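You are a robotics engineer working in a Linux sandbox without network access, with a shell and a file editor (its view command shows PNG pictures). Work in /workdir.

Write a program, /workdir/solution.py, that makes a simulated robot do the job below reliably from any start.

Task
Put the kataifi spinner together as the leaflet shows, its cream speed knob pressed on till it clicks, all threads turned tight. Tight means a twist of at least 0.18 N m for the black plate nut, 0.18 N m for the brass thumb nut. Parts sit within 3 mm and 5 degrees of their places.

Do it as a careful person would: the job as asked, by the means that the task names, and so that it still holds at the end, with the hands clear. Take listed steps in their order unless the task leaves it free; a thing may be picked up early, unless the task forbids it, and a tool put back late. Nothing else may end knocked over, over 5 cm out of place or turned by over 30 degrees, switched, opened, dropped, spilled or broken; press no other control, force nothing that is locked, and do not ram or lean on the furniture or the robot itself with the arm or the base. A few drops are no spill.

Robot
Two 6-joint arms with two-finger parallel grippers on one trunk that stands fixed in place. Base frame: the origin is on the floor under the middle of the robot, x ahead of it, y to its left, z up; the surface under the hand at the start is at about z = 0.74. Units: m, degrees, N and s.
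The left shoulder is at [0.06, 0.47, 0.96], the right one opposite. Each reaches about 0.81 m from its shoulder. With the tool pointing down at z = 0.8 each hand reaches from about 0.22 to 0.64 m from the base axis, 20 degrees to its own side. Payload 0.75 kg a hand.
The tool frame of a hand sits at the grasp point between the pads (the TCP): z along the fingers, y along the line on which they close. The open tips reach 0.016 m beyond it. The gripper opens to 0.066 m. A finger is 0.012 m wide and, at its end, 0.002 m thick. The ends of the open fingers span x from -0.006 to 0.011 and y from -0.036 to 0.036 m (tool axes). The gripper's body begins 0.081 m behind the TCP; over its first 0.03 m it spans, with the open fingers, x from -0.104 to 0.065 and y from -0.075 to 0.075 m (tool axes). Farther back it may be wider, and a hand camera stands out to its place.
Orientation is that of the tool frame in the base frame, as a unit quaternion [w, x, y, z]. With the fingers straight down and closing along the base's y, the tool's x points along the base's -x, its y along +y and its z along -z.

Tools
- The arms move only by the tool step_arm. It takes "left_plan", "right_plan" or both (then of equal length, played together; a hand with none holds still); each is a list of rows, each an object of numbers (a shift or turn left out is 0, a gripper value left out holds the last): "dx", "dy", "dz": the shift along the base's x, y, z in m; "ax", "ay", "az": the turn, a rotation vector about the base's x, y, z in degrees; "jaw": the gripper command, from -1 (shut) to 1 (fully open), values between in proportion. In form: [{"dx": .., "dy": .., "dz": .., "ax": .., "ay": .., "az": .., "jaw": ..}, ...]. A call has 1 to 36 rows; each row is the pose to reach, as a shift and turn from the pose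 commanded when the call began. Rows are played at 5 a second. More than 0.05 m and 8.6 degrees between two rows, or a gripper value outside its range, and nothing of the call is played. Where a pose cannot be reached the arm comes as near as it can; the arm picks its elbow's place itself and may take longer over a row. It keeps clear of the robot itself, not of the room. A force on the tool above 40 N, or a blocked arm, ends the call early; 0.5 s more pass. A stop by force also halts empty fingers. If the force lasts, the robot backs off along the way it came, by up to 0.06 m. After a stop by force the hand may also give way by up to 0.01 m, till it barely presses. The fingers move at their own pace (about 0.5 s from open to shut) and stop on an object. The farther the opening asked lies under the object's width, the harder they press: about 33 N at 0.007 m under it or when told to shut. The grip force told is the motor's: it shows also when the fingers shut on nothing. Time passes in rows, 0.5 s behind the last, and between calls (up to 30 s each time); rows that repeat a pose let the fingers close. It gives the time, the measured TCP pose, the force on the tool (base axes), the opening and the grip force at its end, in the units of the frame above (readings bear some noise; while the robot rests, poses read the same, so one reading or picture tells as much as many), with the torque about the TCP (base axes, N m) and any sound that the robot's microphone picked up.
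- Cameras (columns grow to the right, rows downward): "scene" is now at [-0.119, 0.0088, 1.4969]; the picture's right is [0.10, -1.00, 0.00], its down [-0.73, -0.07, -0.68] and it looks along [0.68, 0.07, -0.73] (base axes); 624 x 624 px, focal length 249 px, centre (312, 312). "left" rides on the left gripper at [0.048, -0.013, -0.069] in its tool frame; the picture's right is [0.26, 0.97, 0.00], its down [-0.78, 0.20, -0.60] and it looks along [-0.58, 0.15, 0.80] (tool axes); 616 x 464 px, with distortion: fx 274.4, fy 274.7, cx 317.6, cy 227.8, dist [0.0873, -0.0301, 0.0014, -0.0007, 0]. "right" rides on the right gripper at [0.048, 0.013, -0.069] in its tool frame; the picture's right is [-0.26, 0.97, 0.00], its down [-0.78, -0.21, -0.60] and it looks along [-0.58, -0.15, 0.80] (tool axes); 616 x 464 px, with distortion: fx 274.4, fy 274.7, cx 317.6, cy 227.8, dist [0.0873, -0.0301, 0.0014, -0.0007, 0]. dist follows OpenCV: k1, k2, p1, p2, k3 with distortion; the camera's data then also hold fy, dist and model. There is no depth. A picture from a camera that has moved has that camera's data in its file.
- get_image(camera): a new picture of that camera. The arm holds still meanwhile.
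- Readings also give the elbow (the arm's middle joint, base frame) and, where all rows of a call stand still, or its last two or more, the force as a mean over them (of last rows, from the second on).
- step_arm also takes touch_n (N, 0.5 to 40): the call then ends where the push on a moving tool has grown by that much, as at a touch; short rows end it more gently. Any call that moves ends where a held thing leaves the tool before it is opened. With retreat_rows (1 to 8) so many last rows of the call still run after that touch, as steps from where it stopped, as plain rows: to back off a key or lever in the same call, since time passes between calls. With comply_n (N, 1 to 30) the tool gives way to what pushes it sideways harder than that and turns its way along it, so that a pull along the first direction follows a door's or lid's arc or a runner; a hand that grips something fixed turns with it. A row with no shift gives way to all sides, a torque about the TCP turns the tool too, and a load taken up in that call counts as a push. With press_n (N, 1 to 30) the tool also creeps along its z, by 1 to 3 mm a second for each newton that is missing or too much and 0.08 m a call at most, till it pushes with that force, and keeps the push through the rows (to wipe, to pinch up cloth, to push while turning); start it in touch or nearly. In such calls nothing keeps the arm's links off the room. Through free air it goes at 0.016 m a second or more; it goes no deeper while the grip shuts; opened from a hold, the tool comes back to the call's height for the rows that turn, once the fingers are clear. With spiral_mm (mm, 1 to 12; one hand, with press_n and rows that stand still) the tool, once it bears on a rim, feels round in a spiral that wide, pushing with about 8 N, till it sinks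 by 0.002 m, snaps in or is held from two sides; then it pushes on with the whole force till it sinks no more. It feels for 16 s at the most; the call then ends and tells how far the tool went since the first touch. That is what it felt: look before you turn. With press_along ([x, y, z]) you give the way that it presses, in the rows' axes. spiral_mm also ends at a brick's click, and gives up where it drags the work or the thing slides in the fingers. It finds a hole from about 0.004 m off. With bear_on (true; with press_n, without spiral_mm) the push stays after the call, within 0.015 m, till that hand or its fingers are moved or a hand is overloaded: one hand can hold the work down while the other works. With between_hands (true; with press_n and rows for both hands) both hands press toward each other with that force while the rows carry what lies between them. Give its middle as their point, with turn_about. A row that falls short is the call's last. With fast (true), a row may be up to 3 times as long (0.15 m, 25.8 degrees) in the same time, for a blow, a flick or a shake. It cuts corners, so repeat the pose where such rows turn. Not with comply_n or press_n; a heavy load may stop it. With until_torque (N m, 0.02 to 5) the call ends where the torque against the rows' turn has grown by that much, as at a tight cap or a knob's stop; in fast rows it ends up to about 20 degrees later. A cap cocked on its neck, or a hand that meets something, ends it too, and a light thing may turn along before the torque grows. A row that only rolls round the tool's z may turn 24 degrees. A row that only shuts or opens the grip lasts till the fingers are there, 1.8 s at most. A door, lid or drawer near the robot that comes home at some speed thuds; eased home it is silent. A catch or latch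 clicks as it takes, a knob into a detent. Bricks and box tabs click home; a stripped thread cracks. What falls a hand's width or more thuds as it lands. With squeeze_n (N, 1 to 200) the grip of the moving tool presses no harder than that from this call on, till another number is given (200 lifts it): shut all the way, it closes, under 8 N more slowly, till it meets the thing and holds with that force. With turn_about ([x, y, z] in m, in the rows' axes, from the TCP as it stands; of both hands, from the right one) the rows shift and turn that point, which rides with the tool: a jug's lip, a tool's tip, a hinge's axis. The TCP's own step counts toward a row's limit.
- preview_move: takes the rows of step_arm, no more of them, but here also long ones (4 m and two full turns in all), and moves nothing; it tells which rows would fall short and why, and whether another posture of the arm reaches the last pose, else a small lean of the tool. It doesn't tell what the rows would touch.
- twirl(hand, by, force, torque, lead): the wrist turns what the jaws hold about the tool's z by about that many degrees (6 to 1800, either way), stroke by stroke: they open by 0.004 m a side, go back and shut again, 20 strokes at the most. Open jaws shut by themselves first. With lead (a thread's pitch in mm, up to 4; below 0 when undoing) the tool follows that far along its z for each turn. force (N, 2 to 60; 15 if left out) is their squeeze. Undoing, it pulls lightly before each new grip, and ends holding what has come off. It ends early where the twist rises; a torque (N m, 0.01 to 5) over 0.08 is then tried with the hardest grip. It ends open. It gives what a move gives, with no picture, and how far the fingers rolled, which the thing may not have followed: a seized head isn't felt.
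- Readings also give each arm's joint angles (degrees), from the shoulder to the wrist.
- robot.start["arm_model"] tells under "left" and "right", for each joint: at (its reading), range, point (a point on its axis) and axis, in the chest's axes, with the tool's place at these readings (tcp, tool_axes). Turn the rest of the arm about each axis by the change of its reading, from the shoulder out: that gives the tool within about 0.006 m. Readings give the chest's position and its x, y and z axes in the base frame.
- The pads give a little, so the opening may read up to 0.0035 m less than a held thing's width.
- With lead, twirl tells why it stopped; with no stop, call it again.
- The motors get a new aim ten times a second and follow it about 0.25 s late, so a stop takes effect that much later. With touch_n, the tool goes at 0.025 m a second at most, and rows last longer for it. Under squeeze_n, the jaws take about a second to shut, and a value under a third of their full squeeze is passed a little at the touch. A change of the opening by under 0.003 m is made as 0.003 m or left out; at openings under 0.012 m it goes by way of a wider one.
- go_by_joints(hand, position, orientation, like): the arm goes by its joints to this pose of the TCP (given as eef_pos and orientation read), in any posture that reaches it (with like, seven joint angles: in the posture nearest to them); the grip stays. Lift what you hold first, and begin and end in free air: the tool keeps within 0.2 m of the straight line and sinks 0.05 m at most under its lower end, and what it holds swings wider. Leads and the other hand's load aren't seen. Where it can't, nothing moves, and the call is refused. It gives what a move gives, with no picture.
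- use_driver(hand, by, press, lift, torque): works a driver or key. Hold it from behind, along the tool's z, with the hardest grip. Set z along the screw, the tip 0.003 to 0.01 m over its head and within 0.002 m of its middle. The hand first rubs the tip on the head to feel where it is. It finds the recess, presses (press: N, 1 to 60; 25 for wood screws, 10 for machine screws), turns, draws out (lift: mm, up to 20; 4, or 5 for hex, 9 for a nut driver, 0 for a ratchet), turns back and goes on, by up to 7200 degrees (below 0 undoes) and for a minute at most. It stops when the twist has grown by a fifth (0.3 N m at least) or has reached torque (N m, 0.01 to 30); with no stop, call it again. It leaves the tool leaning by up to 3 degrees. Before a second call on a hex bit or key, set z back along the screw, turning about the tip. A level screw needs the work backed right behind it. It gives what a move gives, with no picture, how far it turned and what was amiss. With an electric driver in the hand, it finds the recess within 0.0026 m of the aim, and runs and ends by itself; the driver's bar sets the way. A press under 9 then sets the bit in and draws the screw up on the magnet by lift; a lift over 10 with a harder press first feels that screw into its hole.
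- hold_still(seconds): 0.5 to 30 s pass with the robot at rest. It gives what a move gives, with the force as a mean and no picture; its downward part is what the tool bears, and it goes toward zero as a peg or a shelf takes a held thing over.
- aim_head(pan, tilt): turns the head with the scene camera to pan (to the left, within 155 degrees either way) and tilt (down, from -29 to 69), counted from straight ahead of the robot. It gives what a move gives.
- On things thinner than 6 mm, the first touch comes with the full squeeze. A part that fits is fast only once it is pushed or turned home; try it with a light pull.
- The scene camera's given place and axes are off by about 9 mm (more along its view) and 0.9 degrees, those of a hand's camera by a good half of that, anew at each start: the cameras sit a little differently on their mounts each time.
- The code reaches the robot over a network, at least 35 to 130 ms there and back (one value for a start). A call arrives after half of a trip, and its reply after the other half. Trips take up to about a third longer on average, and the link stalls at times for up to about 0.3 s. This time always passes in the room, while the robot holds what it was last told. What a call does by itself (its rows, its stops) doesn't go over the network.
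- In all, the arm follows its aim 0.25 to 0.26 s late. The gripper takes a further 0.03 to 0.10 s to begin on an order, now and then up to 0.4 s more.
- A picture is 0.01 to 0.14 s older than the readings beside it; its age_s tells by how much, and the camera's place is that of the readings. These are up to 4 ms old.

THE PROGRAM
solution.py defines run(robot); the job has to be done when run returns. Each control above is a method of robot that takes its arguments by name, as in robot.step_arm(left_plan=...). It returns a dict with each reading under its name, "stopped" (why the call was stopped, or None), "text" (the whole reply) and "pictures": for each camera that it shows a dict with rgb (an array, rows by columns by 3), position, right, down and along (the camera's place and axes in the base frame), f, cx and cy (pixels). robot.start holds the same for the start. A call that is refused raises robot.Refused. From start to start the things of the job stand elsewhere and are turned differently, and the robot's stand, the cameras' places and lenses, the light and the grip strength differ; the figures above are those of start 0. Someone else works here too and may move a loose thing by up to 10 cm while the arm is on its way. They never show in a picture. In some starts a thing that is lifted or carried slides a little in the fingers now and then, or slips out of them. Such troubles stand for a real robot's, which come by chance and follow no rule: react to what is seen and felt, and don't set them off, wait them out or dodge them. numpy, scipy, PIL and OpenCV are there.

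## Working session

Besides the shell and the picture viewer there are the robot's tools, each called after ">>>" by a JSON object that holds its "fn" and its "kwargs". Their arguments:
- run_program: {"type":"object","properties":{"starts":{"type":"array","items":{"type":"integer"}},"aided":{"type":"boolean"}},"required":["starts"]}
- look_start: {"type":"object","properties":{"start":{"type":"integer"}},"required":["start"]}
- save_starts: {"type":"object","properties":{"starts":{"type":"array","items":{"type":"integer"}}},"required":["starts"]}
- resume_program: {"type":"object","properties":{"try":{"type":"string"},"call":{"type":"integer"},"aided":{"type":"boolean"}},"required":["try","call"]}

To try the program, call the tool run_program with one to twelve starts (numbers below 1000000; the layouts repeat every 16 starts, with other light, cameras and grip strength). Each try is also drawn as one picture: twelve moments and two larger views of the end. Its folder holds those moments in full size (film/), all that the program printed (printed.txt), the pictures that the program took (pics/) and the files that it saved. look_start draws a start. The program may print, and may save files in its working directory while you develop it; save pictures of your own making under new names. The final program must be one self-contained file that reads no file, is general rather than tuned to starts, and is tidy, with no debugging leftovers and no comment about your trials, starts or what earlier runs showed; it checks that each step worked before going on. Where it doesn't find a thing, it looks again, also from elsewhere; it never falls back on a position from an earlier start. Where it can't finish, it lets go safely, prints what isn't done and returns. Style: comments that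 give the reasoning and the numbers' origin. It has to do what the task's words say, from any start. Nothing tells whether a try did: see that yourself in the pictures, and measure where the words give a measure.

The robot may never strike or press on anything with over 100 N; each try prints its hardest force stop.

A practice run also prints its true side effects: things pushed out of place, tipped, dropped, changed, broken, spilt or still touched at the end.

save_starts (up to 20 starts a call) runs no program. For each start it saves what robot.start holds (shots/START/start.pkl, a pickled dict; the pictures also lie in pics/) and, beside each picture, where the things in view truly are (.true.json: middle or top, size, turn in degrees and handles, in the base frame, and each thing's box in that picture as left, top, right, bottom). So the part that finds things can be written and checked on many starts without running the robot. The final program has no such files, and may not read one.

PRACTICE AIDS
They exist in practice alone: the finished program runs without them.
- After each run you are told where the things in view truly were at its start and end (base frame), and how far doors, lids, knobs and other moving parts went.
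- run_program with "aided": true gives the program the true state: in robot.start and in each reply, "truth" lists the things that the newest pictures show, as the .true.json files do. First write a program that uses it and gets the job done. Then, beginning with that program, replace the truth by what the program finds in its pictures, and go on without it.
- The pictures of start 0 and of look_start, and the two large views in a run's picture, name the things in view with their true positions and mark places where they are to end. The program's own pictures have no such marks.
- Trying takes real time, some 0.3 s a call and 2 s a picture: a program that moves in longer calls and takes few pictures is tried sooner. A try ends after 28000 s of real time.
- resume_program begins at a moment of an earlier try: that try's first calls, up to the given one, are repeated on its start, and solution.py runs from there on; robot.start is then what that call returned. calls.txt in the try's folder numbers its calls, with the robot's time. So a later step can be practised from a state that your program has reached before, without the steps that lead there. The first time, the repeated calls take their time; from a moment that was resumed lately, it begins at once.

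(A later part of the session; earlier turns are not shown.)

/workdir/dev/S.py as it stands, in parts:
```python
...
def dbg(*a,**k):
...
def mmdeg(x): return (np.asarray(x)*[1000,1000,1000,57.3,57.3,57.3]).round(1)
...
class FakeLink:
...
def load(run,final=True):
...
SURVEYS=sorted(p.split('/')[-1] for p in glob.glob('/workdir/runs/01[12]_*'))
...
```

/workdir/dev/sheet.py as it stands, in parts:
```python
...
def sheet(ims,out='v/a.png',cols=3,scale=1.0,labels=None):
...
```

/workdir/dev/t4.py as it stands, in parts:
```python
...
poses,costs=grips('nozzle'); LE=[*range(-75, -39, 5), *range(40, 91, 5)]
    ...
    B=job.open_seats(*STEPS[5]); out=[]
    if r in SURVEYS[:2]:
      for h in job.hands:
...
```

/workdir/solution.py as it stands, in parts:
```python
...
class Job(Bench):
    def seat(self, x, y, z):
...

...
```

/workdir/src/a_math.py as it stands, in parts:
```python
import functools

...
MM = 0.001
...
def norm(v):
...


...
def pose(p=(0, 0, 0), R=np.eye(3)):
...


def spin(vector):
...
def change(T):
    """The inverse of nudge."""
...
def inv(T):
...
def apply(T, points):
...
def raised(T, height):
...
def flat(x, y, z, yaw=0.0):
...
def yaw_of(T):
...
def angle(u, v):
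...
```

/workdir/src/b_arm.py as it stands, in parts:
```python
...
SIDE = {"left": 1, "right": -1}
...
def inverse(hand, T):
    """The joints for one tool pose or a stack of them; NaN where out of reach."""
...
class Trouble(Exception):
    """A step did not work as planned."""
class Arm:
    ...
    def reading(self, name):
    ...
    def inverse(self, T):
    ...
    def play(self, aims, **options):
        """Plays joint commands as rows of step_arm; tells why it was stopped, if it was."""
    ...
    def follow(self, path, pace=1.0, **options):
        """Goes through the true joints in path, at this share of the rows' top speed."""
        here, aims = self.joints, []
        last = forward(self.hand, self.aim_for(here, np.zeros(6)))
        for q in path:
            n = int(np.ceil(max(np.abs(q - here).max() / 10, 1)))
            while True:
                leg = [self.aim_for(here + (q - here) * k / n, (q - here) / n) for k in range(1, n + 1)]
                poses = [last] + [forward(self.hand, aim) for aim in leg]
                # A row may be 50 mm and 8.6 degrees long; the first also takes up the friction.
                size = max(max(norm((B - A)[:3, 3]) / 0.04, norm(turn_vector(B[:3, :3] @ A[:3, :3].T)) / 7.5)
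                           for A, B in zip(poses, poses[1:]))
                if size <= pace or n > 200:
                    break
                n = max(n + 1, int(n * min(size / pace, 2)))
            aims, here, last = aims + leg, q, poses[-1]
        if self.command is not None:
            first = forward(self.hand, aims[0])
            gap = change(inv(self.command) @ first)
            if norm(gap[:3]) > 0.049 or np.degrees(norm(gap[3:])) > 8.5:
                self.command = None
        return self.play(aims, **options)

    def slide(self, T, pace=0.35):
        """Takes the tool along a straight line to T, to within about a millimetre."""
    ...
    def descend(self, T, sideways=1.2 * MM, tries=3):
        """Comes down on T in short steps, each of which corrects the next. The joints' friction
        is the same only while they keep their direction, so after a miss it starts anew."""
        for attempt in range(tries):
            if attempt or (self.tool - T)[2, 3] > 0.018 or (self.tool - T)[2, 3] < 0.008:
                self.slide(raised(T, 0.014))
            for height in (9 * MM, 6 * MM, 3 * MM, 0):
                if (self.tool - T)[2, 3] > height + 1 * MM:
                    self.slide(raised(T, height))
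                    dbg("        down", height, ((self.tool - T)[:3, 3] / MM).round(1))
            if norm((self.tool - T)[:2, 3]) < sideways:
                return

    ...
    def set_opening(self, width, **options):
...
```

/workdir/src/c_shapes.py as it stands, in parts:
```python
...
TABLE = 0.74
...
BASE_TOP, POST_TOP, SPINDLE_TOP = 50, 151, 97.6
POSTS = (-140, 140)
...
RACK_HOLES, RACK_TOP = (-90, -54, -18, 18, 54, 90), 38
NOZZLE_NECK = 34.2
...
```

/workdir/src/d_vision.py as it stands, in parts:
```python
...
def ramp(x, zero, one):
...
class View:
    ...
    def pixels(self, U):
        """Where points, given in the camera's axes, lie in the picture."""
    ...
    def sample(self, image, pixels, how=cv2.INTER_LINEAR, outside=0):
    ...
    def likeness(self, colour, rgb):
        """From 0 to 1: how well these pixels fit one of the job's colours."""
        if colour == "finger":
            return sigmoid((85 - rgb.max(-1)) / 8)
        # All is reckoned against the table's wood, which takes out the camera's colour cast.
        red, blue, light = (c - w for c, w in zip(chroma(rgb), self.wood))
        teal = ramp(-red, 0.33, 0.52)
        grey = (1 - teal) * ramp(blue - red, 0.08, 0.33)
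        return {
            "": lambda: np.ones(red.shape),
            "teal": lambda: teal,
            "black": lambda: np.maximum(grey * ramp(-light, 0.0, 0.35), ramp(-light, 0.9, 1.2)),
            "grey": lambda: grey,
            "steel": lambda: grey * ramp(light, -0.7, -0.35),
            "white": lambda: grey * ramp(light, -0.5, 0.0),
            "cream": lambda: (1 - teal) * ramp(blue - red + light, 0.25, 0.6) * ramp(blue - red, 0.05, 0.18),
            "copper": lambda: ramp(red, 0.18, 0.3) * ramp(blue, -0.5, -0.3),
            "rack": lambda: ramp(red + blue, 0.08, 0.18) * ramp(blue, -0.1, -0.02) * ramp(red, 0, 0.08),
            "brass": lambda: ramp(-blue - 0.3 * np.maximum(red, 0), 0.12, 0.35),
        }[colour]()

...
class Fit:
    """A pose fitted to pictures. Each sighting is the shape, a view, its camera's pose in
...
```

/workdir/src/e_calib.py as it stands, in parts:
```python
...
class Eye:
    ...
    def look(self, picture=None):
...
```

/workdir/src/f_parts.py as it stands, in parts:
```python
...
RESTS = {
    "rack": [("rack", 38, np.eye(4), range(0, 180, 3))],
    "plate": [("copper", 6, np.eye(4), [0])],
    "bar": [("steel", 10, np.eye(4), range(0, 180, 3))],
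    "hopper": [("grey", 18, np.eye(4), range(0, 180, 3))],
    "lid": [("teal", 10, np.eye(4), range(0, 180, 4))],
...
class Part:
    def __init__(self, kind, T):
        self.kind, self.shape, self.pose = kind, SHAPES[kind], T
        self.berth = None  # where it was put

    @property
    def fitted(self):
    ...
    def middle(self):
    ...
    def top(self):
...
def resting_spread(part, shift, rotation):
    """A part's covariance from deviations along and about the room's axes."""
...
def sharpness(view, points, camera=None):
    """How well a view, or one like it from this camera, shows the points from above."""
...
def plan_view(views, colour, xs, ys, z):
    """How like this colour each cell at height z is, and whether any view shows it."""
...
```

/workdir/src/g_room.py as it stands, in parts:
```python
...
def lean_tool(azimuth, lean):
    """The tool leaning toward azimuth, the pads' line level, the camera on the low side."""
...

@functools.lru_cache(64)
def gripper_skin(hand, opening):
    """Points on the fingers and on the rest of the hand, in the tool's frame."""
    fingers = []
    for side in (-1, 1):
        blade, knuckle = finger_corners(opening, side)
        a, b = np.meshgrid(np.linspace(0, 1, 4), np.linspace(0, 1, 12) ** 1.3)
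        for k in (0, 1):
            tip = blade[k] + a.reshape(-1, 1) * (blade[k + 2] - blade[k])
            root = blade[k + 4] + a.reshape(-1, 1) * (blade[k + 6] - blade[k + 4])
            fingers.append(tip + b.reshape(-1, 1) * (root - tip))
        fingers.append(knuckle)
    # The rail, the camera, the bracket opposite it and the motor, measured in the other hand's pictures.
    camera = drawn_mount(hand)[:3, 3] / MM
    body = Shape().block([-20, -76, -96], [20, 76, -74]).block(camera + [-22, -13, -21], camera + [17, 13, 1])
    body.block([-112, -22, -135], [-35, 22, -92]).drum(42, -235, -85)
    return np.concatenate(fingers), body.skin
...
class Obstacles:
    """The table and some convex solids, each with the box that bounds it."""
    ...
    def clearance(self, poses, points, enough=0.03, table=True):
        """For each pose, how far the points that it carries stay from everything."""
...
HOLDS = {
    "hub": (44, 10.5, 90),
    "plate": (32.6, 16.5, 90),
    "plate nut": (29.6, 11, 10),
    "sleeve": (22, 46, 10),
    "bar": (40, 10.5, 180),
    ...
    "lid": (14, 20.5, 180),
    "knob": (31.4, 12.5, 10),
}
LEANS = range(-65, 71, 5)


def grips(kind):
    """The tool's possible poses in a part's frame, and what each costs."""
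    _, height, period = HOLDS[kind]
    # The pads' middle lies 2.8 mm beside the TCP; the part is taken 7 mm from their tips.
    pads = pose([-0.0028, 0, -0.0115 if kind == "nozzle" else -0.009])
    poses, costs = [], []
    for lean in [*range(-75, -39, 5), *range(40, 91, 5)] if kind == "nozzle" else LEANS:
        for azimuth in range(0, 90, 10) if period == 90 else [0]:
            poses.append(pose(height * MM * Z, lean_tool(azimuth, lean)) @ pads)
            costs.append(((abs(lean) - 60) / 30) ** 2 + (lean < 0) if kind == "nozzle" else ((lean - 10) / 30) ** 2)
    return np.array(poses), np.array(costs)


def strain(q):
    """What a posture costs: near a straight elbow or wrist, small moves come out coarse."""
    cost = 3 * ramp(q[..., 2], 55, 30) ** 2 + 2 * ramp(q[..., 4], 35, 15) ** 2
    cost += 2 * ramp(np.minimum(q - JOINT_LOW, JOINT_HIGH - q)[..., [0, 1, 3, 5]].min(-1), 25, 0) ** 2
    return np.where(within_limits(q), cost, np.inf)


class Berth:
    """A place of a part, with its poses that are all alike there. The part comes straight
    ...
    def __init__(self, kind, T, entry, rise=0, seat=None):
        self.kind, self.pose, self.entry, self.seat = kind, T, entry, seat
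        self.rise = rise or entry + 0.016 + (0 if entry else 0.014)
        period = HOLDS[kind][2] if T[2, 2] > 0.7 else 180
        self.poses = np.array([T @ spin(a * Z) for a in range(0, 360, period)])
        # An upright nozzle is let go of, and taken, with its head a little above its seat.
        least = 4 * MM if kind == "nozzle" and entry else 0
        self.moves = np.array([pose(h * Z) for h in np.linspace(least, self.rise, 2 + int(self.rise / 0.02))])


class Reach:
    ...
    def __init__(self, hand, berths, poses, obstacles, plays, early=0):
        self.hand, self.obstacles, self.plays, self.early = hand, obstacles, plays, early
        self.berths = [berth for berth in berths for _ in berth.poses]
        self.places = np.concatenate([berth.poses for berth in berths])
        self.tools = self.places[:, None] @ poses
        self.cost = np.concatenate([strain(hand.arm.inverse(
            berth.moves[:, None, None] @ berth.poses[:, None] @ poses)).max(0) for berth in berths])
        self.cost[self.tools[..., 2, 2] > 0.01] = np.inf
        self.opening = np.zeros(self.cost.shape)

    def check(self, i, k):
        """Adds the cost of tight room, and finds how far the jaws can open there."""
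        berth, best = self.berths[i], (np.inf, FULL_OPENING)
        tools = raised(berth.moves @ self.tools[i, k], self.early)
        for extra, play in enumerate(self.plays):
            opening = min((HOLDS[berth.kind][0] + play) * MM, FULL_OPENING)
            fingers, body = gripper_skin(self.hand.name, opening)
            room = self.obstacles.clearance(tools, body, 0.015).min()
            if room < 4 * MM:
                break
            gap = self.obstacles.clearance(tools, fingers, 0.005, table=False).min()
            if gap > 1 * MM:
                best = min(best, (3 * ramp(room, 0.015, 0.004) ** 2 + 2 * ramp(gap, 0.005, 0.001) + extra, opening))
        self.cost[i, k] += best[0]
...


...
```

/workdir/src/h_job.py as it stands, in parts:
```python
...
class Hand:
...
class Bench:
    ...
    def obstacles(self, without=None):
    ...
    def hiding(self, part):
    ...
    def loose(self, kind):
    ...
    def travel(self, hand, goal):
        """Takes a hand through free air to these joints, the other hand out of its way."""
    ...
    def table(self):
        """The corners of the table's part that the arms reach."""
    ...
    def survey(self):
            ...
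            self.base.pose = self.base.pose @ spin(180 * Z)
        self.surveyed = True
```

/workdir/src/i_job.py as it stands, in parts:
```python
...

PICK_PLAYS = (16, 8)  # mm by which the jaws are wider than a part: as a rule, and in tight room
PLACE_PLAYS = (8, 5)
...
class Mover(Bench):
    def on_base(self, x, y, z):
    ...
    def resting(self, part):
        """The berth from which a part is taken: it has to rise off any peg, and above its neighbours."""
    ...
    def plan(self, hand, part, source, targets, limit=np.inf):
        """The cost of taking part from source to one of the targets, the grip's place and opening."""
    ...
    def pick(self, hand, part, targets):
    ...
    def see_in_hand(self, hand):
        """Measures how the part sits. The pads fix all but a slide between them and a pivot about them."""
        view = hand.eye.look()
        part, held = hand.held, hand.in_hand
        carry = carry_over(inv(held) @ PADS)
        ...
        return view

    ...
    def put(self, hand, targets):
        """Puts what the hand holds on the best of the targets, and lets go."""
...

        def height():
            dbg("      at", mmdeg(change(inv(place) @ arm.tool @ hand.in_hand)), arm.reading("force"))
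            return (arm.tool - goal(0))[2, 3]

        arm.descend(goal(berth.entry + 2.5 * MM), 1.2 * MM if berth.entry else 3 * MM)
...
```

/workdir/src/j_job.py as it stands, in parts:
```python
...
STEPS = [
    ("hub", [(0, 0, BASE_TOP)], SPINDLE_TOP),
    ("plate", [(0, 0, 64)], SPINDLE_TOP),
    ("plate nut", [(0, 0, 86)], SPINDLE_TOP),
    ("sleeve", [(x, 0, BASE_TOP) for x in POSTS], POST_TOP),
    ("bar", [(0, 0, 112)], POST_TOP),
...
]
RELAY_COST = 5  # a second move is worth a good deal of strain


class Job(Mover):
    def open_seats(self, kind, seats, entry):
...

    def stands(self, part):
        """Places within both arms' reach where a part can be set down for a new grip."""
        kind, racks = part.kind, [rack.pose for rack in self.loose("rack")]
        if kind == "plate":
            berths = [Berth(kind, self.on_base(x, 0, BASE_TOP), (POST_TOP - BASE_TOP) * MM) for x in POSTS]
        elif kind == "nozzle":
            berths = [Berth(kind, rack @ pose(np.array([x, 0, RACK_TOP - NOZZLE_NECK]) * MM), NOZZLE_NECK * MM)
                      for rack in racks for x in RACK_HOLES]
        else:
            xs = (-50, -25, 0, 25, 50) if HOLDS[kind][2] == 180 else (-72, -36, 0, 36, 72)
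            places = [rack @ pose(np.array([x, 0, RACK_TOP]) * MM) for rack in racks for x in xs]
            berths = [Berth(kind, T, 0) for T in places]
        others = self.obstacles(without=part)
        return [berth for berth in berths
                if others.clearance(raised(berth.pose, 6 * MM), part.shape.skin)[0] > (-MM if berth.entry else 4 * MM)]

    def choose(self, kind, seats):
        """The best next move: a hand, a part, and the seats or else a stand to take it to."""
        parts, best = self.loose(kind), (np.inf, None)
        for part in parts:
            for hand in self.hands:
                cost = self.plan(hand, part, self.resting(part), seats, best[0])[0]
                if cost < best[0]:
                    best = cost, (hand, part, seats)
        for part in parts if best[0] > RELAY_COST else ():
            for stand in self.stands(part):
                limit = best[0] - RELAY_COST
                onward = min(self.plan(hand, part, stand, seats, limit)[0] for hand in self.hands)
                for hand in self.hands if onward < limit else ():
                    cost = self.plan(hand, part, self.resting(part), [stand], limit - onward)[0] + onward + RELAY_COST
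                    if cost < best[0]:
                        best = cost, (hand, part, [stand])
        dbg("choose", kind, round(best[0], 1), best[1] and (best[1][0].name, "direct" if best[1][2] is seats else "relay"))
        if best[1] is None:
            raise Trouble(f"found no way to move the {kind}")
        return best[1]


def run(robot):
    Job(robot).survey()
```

```bash
cd /workdir && python - <<'EOF'
p='/workdir/src/g_room.py'; s=open(p).read()
s=s.replace('''        period = HOLDS[kind][2] if T[2, 2] > 0.7 else 180
        self.poses = np.array([T @ spin(a * Z) for a in range(0, 360, period)])
''','''        turns = np.arange(0, 360, HOLDS[kind][2])
        self.costs = np.zeros(len(turns))
        if abs(T[2, 2]) < 0.7:  # beside a wall, a lying part can be taken from a little to one side
            turns = np.add.outer([0, 180], [0, -9, 9, -18, 18]).ravel()
            self.costs = np.tile([0, 0.5, 0.5, 1.5, 1.5], 2)
        self.poses = np.array([T @ spin(a * Z) for a in turns])
''')
s=s.replace('''berth.moves[:, None, None] @ berth.poses[:, None] @ poses)).max(0) for berth in berths])''','''berth.moves[:, None, None] @ berth.poses[:, None] @ poses)).max(0) + berth.costs[:, None] for berth in berths])''')
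s=s.replace('''            if gap > 1 * MM:
''','''            # A fingertip may come to rest on the table, for the arm gives way.
            if gap > 1 * MM and apply(tools[0], fingers)[:, 2].min() > TABLE - 1 * MM:
''')
s=s.replace('''-0.0115 if kind == "nozzle"''','''-0.0123 if kind == "nozzle"''')
open(p,'w').write(s)
p='/workdir/src/i_job.py'; s=open(p).read()
s=s.replace("PICK_PLAYS = (16, 8)","PICK_PLAYS = (16, 8, 4)")
open(p,'w').write(s)
EOF
cd dev; sed -i 's/if r in SURVEYS\[:2\]:/if len(sys.argv)>2: job.parts.remove(job.loose("rack")[0])\n    if 0:/' t4.py
export OMP_NUM_THREADS=1; (python t4.py 0 > /tmp/a0 2>&1 & python t4.py 1 > /tmp/a1 2>&1; wait); cat /tmp/a0 /tmp/a1; echo; (python t4.py 0 x > /tmp/a0 2>&1 & python t4.py 1 x > /tmp/a1 2>&1; wait); cat /tmp/a0 /tmp/a1
```

```text
0 1 1 4 [[375. 174.] 100 reach1 free0 rack 18] [[376. 112.] -67 reach2 free0 rack 29] 0
5 [[255.   1.] 85 reach2 free0 rack 10] 0 5 [[ 342. -123.] -83 reach1 free0 nozzle 26] [[371.  -6.] 75 reach2 free0 base 8] 2
18 2 0 3 0 [[322. -39.] 38 reach2 free0 rack 14] [[291. 166.] -88 reach2 free0 rack 17]
20 1 [[385.  65.] -74 reach2 free0 rack 25] 2 0 2 9
23 2 0 5 [[ 375. -187.] 83 reach1 free0 rack 18] 0 [[284. -21.] 16 reach2 free0 rack 11]
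25 0 [[381.  80.] 111 reach2 free0 rack 20] 0 1 0 3
28 1 1 [[ 378. -138.] 90 reach2 free0 rack 12] 4 1 0
31 9 1 3 0 3 0
10 0 5 0 [[374. -23.] -108 reach2 free0 rack 9] 4 0
17 0 [[382. -13.] -128 reach2 free0 rack 15] 0 0 0 0
19 2 0 0 2 4 [[306. -44.] -85 reach2 free0 rack 9]
22 2 2 1 [[ 374. -215.] 78 reach1 free0 rack 14] 1 [[288. -93.] -44 reach2 free0 rack 16]
24 1 0 0 [[357. 210.] -34 reach1 free0 rack 19] [[649. 272.] 1 reach0 free0 base 68] 0
27 4 [[ 288. -170.] 71 reach2 free0 rack 16] [[372. -92.] 84 reach2 free0 rack 16] [[ 378. -144.] -94 reach1 free0 rack 19] 2 0
29 3 0 [[ 234. -137.] 68 reach2 free0 rack 18] 5 3 [[323. -55.] -65 reach2 free0 rack 25]

0 1 1 3 0 3 0
5 1 0 4 4 [[371.  -6.] 75 reach2 free0 base 8] 2
18 2 0 3 0 1 0
20 1 3 1 0 2 0
23 2 0 5 5 0 1
25 0 1 0 1 0 3
28 1 1 0 3 1 0
31 1 1 1 0 3 0
10 0 0 0 1 0 0
17 0 1 0 0 0 0
19 2 0 0 2 4 0
22 0 2 1 2 1 0
24 1 0 0 4 [[649. 272.] 1 reach0 free0 base 68] 0
27 1 0 1 1 2 0
29 3 0 3 5 0 4
```

```bash
cd /workdir/dev && cat > t5.py <<'EOF'
from t3 import *
ims=[]
for r in ['014_start0','014_start3','014_start5','012_start24','012_start29','012_start22']:
    L=load(r); V=[L['view'](i) for i in range(4,len(L['views']))]; b=L['base'][:3,3]
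    xs=np.arange(b[0]+.25,b[0]-.32,-.0025); ys=np.arange(b[1]+.75,b[1]-.75,-.0025)
    cells=np.stack(np.meshgrid(xs,ys,[TABLE+.005],indexing='ij'),-1)[:,:,0]; tot=0; W=1e-6
    for v in V:
        w=sharpness(v,cells)**3; tot=tot+w[...,None]*v.sample(v.image,v.pixels(apply(inv(v.camera),cells))); W=W+w
    ims.append((tot/W[...,None]).clip(0,255).astype(np.uint8))
sheet(ims,'v/a.png',2)
EOF
OMP_NUM_THREADS=1 python t5.py
```

```text
(no output)
```

View /workdir/dev/v/a.png

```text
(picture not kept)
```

```bash
cd /workdir && python - <<'EOF'
p='/workdir/src/d_vision.py'; s=open(p).read()
s=s.replace('''            "teal": lambda: teal,
''','''            "wood": lambda: ramp(np.hypot(red, 0.7 * blue), 0.2, 0.12) * ramp(light, -1.1, -0.7),
            "teal": lambda: teal,
''')
open(p,'w').write(s)
p='/workdir/src/g_room.py'; s=open(p).read()
s=s.replace('''    "knob": (31.4, 12.5, 10),
''','''    "knob": (31.4, 12.5, 10),
    "rack": (48, 28, 360),
''')
a=s.index("def grips(kind):"); b=s.index("def strain(q):")
s=s[:a]+'''@functools.lru_cache
def grips(kind):
    """The tool's possible poses in a part's frame, and what each costs."""
    _, height, period = HOLDS[kind]
    leans, best, depth = LEANS, 10, 7
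    if kind == "nozzle":  # taken lying and put upright, so that the lean is shared between both ends
        leans, best, depth = [k * lean for k in (-1, 1) for lean in range(40, 131, 5)], 60, 3.7
    # The pads' middle lies 2.8 mm beside the TCP, and their tips 16 mm beyond it.
    pads = pose(np.array([-2.8, 0, depth - 16]) * MM)
    azimuths = {90: range(0, 90, 10), 360: (0, 180)}.get(period, [0])
    poses = [pose(height * MM * Z, lean_tool(azimuth, lean)) @ pads for lean in leans for azimuth in azimuths]
    costs = [((abs(lean) - best) / 30) ** 2 + (lean < 0) for lean in leans for _ in azimuths]
    return np.array(poses), np.array(costs)


'''+s[b:]
open(p,'w').write(s)
p='/workdir/src/h_job.py'; s=open(p).read()
s=s.replace('''        self.surveyed = True
''','''        self.note_clutter(views)
        self.surveyed = True

    def note_clutter(self, views):
        """Maps how far each cell of the table is from its edges and from things that are not the job's."""
        low, high = self.table()
        xs, ys = (np.arange(a, b, 0.01) for a, b in zip(low, high))
        wood, seen = plan_view(views, "wood", xs, ys, TABLE)
        self.cells = np.stack(np.meshgrid(xs, ys, [TABLE], indexing="ij"), -1)[:, :, 0]
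        bare = wood * seen > 0.5
        for part in self.parts:  # seen aslant, a part hides the table out to half its height
            skin = apply(part.pose, part.shape.skin)
            nearest = norm(self.cells[:, :, None, :2] - skin[:, :2]).min(-1)
            bare |= nearest < 0.018 + 0.5 * np.ptp(skin[:, 2])
        bare[[0, 1, -1]], bare[:, [0, -1]] = False, False
        self.room = 0.01 * cv2.distanceTransform(bare.astype(np.uint8), cv2.DIST_L2, 3)

    def clear_spots(self, part, yaws, margin):
        """Poses on the bare table at which a part keeps margin from all the others."""
        rest = RESTS[part.kind][0][2]
        cells = self.cells[::2, ::2].reshape(-1, 3)
        poses = np.array([flat(*cell, yaw) @ rest for cell in cells for yaw in yaws])
        skin = part.shape.skin[np.argsort(apply(rest, part.shape.skin)[:, 2])[:60 if part.kind == "nozzle" else None]]
        skin = skin[apply(rest, skin)[:, 2] < 0.007]
        index = ((skin @ poses[:, :3, :3].transpose(0, 2, 1) + poses[:, None, :3, 3] - self.cells[0, 0]) / 0.01).round()
        i, j = (np.clip(index[..., k], 0, n - 1).astype(int) for k, n in enumerate(self.room.shape))
        poses = poses[self.room[i, j].min(1) > 0.025]
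        if not len(poses):
            return poses
        return poses[self.obstacles(without=part).clearance(raised(poses, 5 * MM), skin, margin, table=False) >= margin]
''')
s=s.replace('''        skin = part.shape.skin[np.argsort(apply(rest, part.shape.skin)[:, 2])[:60 if part.kind == "nozzle" else None]]
        skin = skin[apply(rest, skin)[:, 2] < 0.007]
''','''        skin = part.shape.skin[apply(rest, part.shape.skin)[:, 2] < 0.007]
''')
open(p,'w').write(s)
p='/workdir/src/j_job.py'; s=open(p).read()
a=s.index("    def stands("); b=s.index("def run(robot)")
s=s[:a]+'''    def stands(self, part):
        """Places where a part can be set down to be taken anew, by the other hand if need be."""
        kind, racks = part.kind, [rack.pose for rack in self.loose("rack")]
        if kind == "plate":
            berths = [Berth(kind, self.on_base(x, 0, BASE_TOP), (POST_TOP - BASE_TOP) * MM) for x in POSTS]
        elif kind == "nozzle":
            berths = [Berth(kind, rack @ pose(np.array([x, 0, RACK_TOP - NOZZLE_NECK]) * MM), NOZZLE_NECK * MM)
                      for rack in racks for x in RACK_HOLES]
            spots = self.clear_spots(part, range(0, 360, 45), 0.045)
            for side in SIDE.values() if len(spots) else ():
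                distances = norm(spots[:, :2, 3] - [0.4, 0.27 * side])
                berths += [Berth(kind, T, 0) for T in spots[np.argsort(distances)[:8]]]
        else:
            xs = (-50, -25, 0, 25, 50) if HOLDS[kind][2] == 180 else (-72, -36, 0, 36, 72)
            places = [rack @ pose(np.array([x, 0, RACK_TOP]) * MM) for rack in racks for x in xs]
            deck = 70 if any(other.kind == "plate" and other.fitted for other in self.parts) else BASE_TOP
            if not any(other.kind == "bar" and other.fitted for other in self.parts):
                places += [self.on_base(x, y, deck) for x in (-45, 0, 45) for y in (-65, 65)]
            berths = [Berth(kind, T, 0) for T in places]
        others = self.obstacles(without=part)
        return [berth for berth in berths if others.clearance(
            raised(berth.pose, 6 * MM), part.shape.skin, table=False)[0] > (-5 * MM if berth.entry else 4 * MM)]

    def direct(self, parts, targets, limit=np.inf):
        """The cheapest single move of one of the parts to one of the targets."""
        best = Move(limit)
        for part in parts if targets else ():
            for hand in self.hands:
                cost = self.plan(hand, part, self.resting(part), targets, best.cost)[0]
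                if cost < best.cost:
                    best = Move(cost, hand, part, targets)
        return best

    def relay(self, parts, seats, limit):
        """The cheapest move to a stand, counting the move from there to a seat."""
        best = Move(limit)
        for part in parts if limit > EXTRA_MOVE else ():
            for stand in self.stands(part):
                rest = EXTRA_MOVE + min(self.plan(hand, part, stand, seats, best.cost - EXTRA_MOVE)[0] for hand in self.hands)
                move = self.direct([part], [stand], best.cost - rest) if rest < best.cost else Move(np.inf)
                if move.part:
                    best = move._replace(cost=move.cost + rest)
        return best

    def make_room(self, parts, seats, limit):
        """The cheapest move that takes a loose neighbour out of the way of one of the parts."""
        best = Move(limit)
        for other in [other for other in self.parts[1:] if not other.fitted] if limit > EXTRA_MOVE else ():
            body = Obstacles([(other.shape, other.pose)])
            near = [p for p in parts if p is not other and body.clearance(p.pose, p.shape.skin, 0.05, table=False)[0] < 0.045]
            if not near or any(p.middle[2] > other.top[2] - 0.012 and p.berth for p in near):
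                continue
            index = self.parts.index(other)
            self.parts.remove(other)
            then = self.direct(near, seats, best.cost - EXTRA_MOVE)
            then = min(then, self.relay(near, seats, then.cost), key=lambda move: move.cost)
            self.parts.insert(index, other)
            for margin in (0.06, 0.04, 0.025) if then.part else ():
                spots = self.clear_spots(other, yaw_of(other.pose) + np.arange(-90, 91, 30), margin)
                spots = spots[self.rng.permutation(len(spots))[:40]]
                move = self.direct([other], [Berth(other.kind, T, 0) for T in spots], 12)
                if move.part:
                    best = move._replace(cost=then.cost + EXTRA_MOVE)
                    break
        return best

    def choose(self, parts, seats):
        """The best next move toward getting one of the parts onto one of the seats."""
        best = Move(np.inf)
        for way in (self.direct, self.relay, self.make_room):
            move = way(parts, seats, best.cost)
            best = move if move.part else best
        dbg("choose", parts[0].kind, round(best.cost, 1), best.part and (best.hand.name, best.part.kind, "direct" if best.targets is seats else "aside"))
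        if not best.part:
            raise Trouble(f"found no way to move the {parts[0].kind}")
        return best


'''+s[b:]
s=s.replace('''RELAY_COST = 5  # a second move is worth a good deal of strain
''','''EXTRA_MOVE = 5  # what a second move costs, in the units of strain
Move = collections.namedtuple("Move", "cost hand part targets", defaults=(None,) * 3)
''')
open(p,'w').write(s)
p='/workdir/src/a_math.py'; s=open(p).read()
s=s.replace("import functools","import collections\nimport functools")
open(p,'w').write(s)
EOF
cat > dev/t3.py <<'EOF'
import S as _S
from S import *
def offline(r):
    L=load(r); job=Job.__new__(Job); job.link=FakeLink(L['calls'][-2][2]); job.hands=[Hand(job.link,n) for n in SIDE]; job.surveyed=True; job.rng=np.random.default_rng(0)
    job.parts=[Part(k,T) for k,T,s in pickle.load(open(f'/workdir/runs/{r}/parts.pkl','rb'))]; job.base=job.parts[0]
    if r in('011_start5','012_start31'): job.base.pose=job.base.pose@spin(180*Z)
    job.note_clutter([L['view'](i) for i in range(4,len(L['views']))])
    return job
if __name__=='__main__':
  _S.QUIET=True
  for r in SURVEYS[int(sys.argv[1])::2]:
    job=offline(r); out=[]; t0=time.time(); rack=job.loose('rack')[0]; home=rack.pose
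    for kind,seats,entry in STEPS[:6]+[('rack',0,0)]+STEPS[6:]:
        out.append(' '+kind[:2]+':')
        for n in range(20):
            B=job.open_seats(kind,seats,entry) if seats else [Berth(kind,home,0)]*int(norm((rack.pose-home)[:3,3])>.01)
            if not B or not job.loose(kind): break
            try:
                _,h,part,T=job.choose(job.loose(kind),B)
                c,b,tool=min(((c,b,tool) for b in T for c,tool,o in [job.plan(h,part,job.resting(part),[b])]),key=lambda x:x[0])
                G=inv(part.pose)@tool; out.append(('' if part.kind==kind else '['+part.kind+']')+f'{h.name[0].upper()}{angle(G[:3,2],-Z)*(1 if G[2,0]<0 else -1):.0f}/{c:.0f}'+(',' if b.seat else '>'))
            except Trouble: part,b=job.loose(kind)[0],B[0]; out.append('XX,')
            part.pose=b.pose; part.berth=b
    print(r[9:],''.join(out),f'{time.time()-t0:.0f}s',flush=True)
EOF
cd dev; export OMP_NUM_THREADS=1; (python t3.py 0 > /tmp/a0 2>&1 & python t3.py 1 > /tmp/a1 2>&1; wait); cat /tmp/a0 /tmp/a1 | sed 's/hu:.*ba:/ba:/;s/ th:.*li:/ li:/'
```

```text
0  ba:R-10/4>L25/1, no:L65/0,L60/1,L75/1,L-70/4,[rack]L10/0>L45/2,L80/4, ra:L10/0> ho:R15/0>L30/1, li:R10/2>L30/3, kn:R25/0, 21s
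5  ba:[hopper]R10/0>R35/4, no:L65/0,R-70/2,L80/5,[rack]L15/0>L65/1,R80/5,XX, ra:L15/0> ho:R-25/2, li:R-30/4, kn:R10/0>L60/8, 38s
18  ba:R15/5>L15/1, no:L65/0,R65/0,L-70/2,L85/4,[rack]L20/1>L45/1,L70/3, ra:L10/0> ho:R20/0>L20/0, li:R15/2>L20/2, kn:R25/0, 21s
20  ba:R45/4, no:L75/0,R-70/1,R-70/2,R50/3,[rack]L15/0>L60/0,L80/5, ra:L15/0> ho:R-45/7, li:R0/1>L50/4, kn:R15/0, 14s
23  ba:XX, no:R70/0,L60/1,R-75/5,[rack]L30/1>R75/1,R75/7,L65/8>R65/2, ra:L30/1> ho:R15/0, li:R15/2, kn:R15/0, 38s
25  ba:[hopper]R10/0>R10/4>L25/1, no:L65/0,L65/0,L70/0,L50/1,L-75/4,[rack]L10/0>L65/3, ra:L10/0> ho:R20/0>L30/1, li:R15/2>L30/2, kn:R25/0, 15s
28  ba:R-15/2, no:R65/0,L70/1,R45/1,R60/1,R85/7,[rack]L30/1>R70/2, ra:L30/1> ho:R20/1, li:R20/3, kn:R15/0, 37s
31  ba:R45/7, no:R65/0,R65/0,L-70/1,L80/3,R65/4,[rack]L15/0>L80/3, ra:L15/0> ho:R-50/9, li:R50/7, kn:R20/1>L60/7, 19s
10  ba:R40/3, no:R65/0,L65/0,L70/0,L50/4,R65/5,[rack]L15/0>R60/4, ra:L15/0> ho:R15/0>L-40/3, li:R50/4, kn:R15/0, 16s
17  ba:R15/2>L20/1, no:L65/0,L65/0,L70/0,R60/1,L80/3,[rack]L10/0>L75/4, ra:L10/0> ho:R20/0>L25/0, li:R15/2>L25/2, kn:R25/0, 12s
19  ba:R-15/3, no:L65/0,L75/1,R-70/2,R-75/2,R-75/4,[rack]L30/1>R45/2, ra:L30/1> ho:R25/1, li:R30/2, kn:R15/0, 14s
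22  ba:R15/3, no:L70/1,R-65/2,R80/2,L70/5,[rack]R35/2>R70/0,R65/4, ra:R35/2> ho:R15/0, li:R15/1, kn:R15/0, 35s
24  ba:XX, no:L65/0,L65/0,R70/0,L75/1,[rack]L10/0>L85/5,L-115/8>L45/1, ra:L10/0> ho:R15/0>L30/1, li:R10/1>L25/2, kn:R25/0, 19s
27  ba:R-15/3, no:R65/0,R80/2,L80/4,[rack]L30/1>R65/0,R70/3,R75/3, ra:L30/1> ho:R20/1, li:R-20/3, kn:R15/0, 29s
29  ba:R-10/4, no:L65/0,L80/3,L75/4,L-60/7,[rack]L15/0>R45/3,R80/5, ra:L15/0> ho:R20/1, li:R20/2, kn:R15/0, 25s
```

```bash
cd /workdir/dev && cat > t4.py <<'EOF'
from t3 import *
for r in SURVEYS:
    P=[Part(k,T) for k,T,s in pickle.load(open(f'/workdir/runs/{r}/parts.pkl','rb'))]; bar=[p for p in P if p.kind=='bar'][0]
    g=lambda k:[round(1000*Obstacles([(o.shape,o.pose)]).clearance(bar.pose,np.array([[0,y,.008] for y in(-.02,.02)]),.2,False)[0]) for o in P if o.kind==k]
    print(r[9:],g('base'),g('hopper'),end='; ')
EOF
OMP_NUM_THREADS=1 python t4.py
```

```text
0 [36] [36]; 10 [50] [35]; 5 [76] [18]; 17 [48] [32]; 18 [41] [36]; 19 [38] [21]; 20 [78] [45]; 22 [56] [33]; 23 [22] [19]; 24 [19] [31]; 25 [31] [19]; 27 [35] [49]; 28 [39] [48]; 29 [35] [32]; 31 [40] [45]; 
```

```bash
cd /workdir && python - <<'EOF'
p='/workdir/src/j_job.py'; s=open(p).read()
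b=s.index("def run(robot)")
s=s[:b].rstrip()+'''

    def widest_stroke(self, hand, nut):
        """The worth of a hand's best stroke about a nut's axis, and the tool's poses along it."""
        poses, costs = (a[np.abs(np.array(LEANS) - 15) <= 35] for a in grips(nut.kind))
        tools = np.array([nut.berth.pose @ spin(-a * Z) for a in range(0, 360, 10)])[:, None] @ poses
        q = hand.arm.inverse(tools)
        good = (strain(q) < 3) & (strain(hand.arm.inverse(raised(tools, 0.025))) < np.inf)
        fingers, body = gripper_skin(hand.name, (HOLDS[nut.kind][0] + TURN_PLAY) * MM)
        around = self.obstacles(without=nut)
        if good.any():
            clear = raised(tools[good], 2 * MM)
            good[good] = (around.clearance(clear, body, 0.01) > 6 * MM) & (around.clearance(clear, fingers, 0.005) > 1.5 * MM)
        links = good & np.roll(good, -1, 0) & (np.abs(np.roll(q, -1, 0) - q).max(-1) < 22)
        best = (-np.inf, None)
        for k, cost in enumerate(costs):
            for first in np.flatnonzero(links[:, k] & ~np.roll(links[:, k], 1)):
                n = min(np.roll(links[:, k], -first).argmin(), 24)
                best = max(best, (n - 3 * cost, np.roll(tools[:, k], -first, 0)[:n + 1]), key=lambda pair: pair[0])
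        return best

    def tighten(self, nut):
        """Turns a nut down, stroke by stroke, until two strokes running end at the twist asked."""
        (_, tools), hand = max(((self.widest_stroke(hand, nut), hand) for hand in self.hands), key=lambda x: x[0][0])
        if tools is None or len(tools) < 4:
            raise Trouble(f"cannot get round the {nut.kind}")
        arm, width = hand.arm, HOLDS[nut.kind][0] * MM
        dbg("tighten", nut.kind, hand.name, len(tools) * 10 - 10, "lean", round(angle(tools[0][:3, 2], -Z)))
        height = (nut.pose - nut.berth.pose)[2, 3]
        arm.set_opening(width + TURN_PLAY * MM)
        self.travel(hand, arm.inverse(raised(tools[0], height + 0.018)))
        arm.descend(raised(tools[0], height + 1 * MM), 2 * MM)
        turned, stops = 0, 0
        while turned < 3000 + 360 * height / PITCH:
            path = arm.inverse(raised(tools, max(height - PITCH * turned / 360, 0) + 1 * MM))
            start = arm.tool
            arm.set_opening(0)
            if not -4 * MM < arm.opening - width < 1.5 * MM:
                raise Trouble(f"the {nut.kind} did not come between the fingers")
            # A light push helps the thread to catch within the first turn and a half.
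            push = dict(press_n=3, press_along=[0, 0, -1]) if turned < 540 else {}
            stopped = arm.follow(path[1:], 0.5 if stops else 1, until_torque=TIGHT, **push)
            arm.command = None if push else arm.command
            done = norm(path - arm.joints).argmin()
            dbg("      stroke", turned, done, mmdeg(change(inv(tools[0]) @ start))[:3], arm.opening, arm.reading("torque")[2], bool(stopped))
            arm.set_opening(width + TURN_PLAY * MM)
            if stopped and "torque" not in stopped:
                raise Trouble(stopped)
            turned, stops = turned + 10 * done, (1 + stops * (done <= 3)) * bool(stopped)
            if stops == 2:
                break
            back = arm.inverse(raised(tools[done::-1], max(height - PITCH * turned / 360, 0) + 4 * MM))
            arm.follow(back[1::2] if done > 2 else back, 2.4)
            arm.step(path[0], learn=False)
        arm.slide(raised(arm.tool, 0.025))
        self.check_seat(hand, nut)
        nut.fast = stops == 2

    def finish(self, part):
        if part.kind in NUTS:
            self.tighten(part)
        else:
            part.fast = True

    def do_step(self, kind, seats, entry):
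        while True:
            unfinished = [part for part in self.parts if part.kind == kind and part.fitted and not part.fast]
            targets = self.open_seats(kind, seats, entry)
            if unfinished:
                self.finish(unfinished[0])
            elif targets:
                move = self.choose(self.loose(kind), targets)
                self.pick(move.hand, move.part, move.targets)
                self.put(move.hand, move.targets)
            else:
                return
            dbg(snap="after " + kind)

    def assemble(self):
        for step in STEPS:
            self.do_step(*step)


def run(robot):
    job = Job(robot)
    if not job.surveyed:
        job.survey()
    job.assemble()
'''
s=s.replace('''EXTRA_MOVE = 5''','''NUTS = ("plate nut", "thumb nut")
PITCH = 1.25 * MM  # M8
TIGHT = 0.3  # N m: the 0.18 asked, and room for the joints' friction in the reading
TURN_PLAY = 9  # mm by which the jaws open between strokes
EXTRA_MOVE = 5''')
open(p,'w').write(s)
p='/workdir/src/i_job.py'; s=open(p).read()
a=s.index("        view = hand.eye.look()\n        fit = Fit(place")
s=s[:a]+'''        self.check_seat(hand, part)

    def check_seat(self, hand, part):
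        view, place = hand.eye.look(), part.berth.pose @ spin(yaw_of(inv(part.berth.pose) @ part.pose) * Z)
        fit = Fit(part.pose, resting_spread(part, [1, 1, 4], 1), [(part.shape, view, view.camera, self.hiding(part))], (12, 8, 5, 3, 2))
        dbg("   put", view.index, round(fit.share, 2), fit.count, mmdeg(change(inv(place) @ fit.pose)), note=(view.index, part.kind, inv(view.tool) @ part.pose, inv(view.tool) @ fit.pose))
'''
s=s.replace('''        height()
        arm.set_opening(opening)
        part.pose, part.berth, hand.held = place, berth, None
''','''        left = height()
        arm.set_opening(opening)
        part.pose, part.berth, hand.held = raised(place, left * (part.kind in NUTS + ("knob",))), berth, None
''')
open(p,'w').write(s)
p='/workdir/src/f_parts.py'; s=open(p).read()
s=s.replace('''        self.berth = None  # where it was put
''','''        self.berth = None  # where it was put
        self.fast = False  # whether it is seen home, and tight if it has to be
''')
open(p,'w').write(s)
p='/workdir/src/b_arm.py'; s=open(p).read()
s=s.replace("if norm(gap[:3]) > 0.049 or np.degrees(norm(gap[3:])) > 8.5:","if max(norm(gap[:3]) / 0.049, np.degrees(norm(gap[3:])) / 8.5) > (3 if pace > 1 else 1):")
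s=s.replace("        return self.play(aims, **options)","        return self.play(aims, **options, **({\"fast\": True} if pace > 1 else {}))")
s=s.replace("n = int(np.ceil(max(np.abs(q - here).max() / 10, 1)))","n = int(np.ceil(max(np.abs(q - here).max() / 10 / max(pace, 1), 1)))")
s=s.replace('''                    dbg("        down", height, ((self.tool - T)[:3, 3] / MM).round(1))
''','')
open(p,'w').write(s)
EOF
grep -n "def follow" -A 24 src/b_arm.py
```

```text
174:    def follow(self, path, pace=1.0, **options):
175-        """Goes through the true joints in path, at this share of the rows' top speed."""
176-        here, aims = self.joints, []
177-        last = forward(self.hand, self.aim_for(here, np.zeros(6)))
178-        for q in path:
179-            n = int(np.ceil(max(np.abs(q - here).max() / 10 / max(pace, 1), 1)))
180-            while True:
181-                leg = [self.aim_for(here + (q - here) * k / n, (q - here) / n) for k in range(1, n + 1)]
182-                poses = [last] + [forward(self.hand, aim) for aim in leg]
183-                # A row may be 50 mm and 8.6 degrees long; the first also takes up the friction.
184-                size = max(max(norm((B - A)[:3, 3]) / 0.04, norm(turn_vector(B[:3, :3] @ A[:3, :3].T)) / 7.5)
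185-                           for A, B in zip(poses, poses[1:]))
186-                if size <= pace or n > 200:
187-                    break
188-                n = max(n + 1, int(n * min(size / pace, 2)))
189-            aims, here, last = aims + leg, q, poses[-1]
190-        if self.command is not None:
191-            first = forward(self.hand, aims[0])
192-            gap = change(inv(self.command) @ first)
193-            if max(norm(gap[:3]) / 0.049, np.degrees(norm(gap[3:])) / 8.5) > (3 if pace > 1 else 1):
194-                self.command = None
195-        return self.play(aims, **options, **({"fast": True} if pace > 1 else {}))
196-
197-    def slide(self, T, pace=0.35):
198-        """Takes the tool along a straight line to T, to within about a millimetre."""
```

```bash
cd /workdir; ls; wc -l src/*.py dev/*.py
```

```text
dev
pics
runs
shots
solution.py
src
start0
v
    87 src/a_math.py
   248 src/b_arm.py
   245 src/c_shapes.py
   234 src/d_vision.py
   143 src/e_calib.py
   169 src/f_parts.py
   242 src/g_room.py
   199 src/h_job.py
   147 src/i_job.py
   196 src/j_job.py
   100 dev/S.py
    34 dev/armfit.py
    46 dev/boxcal.py
   118 dev/bundle.py
    59 dev/dbg.py
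   118 dev/eng0.py
    11 dev/fing.py
    52 dev/fingfit.py
    13 dev/kin0.py
    47 dev/lib0.py
    63 dev/lib1.py
    29 dev/mock.py
    20 dev/ov.py
     8 dev/resume.py
    24 dev/sheet.py
    14 dev/steps.py
    11 dev/t.py
    12 dev/t2.py
    24 dev/t3.py
     5 dev/t4.py
    10 dev/t5.py
  2728 total
```

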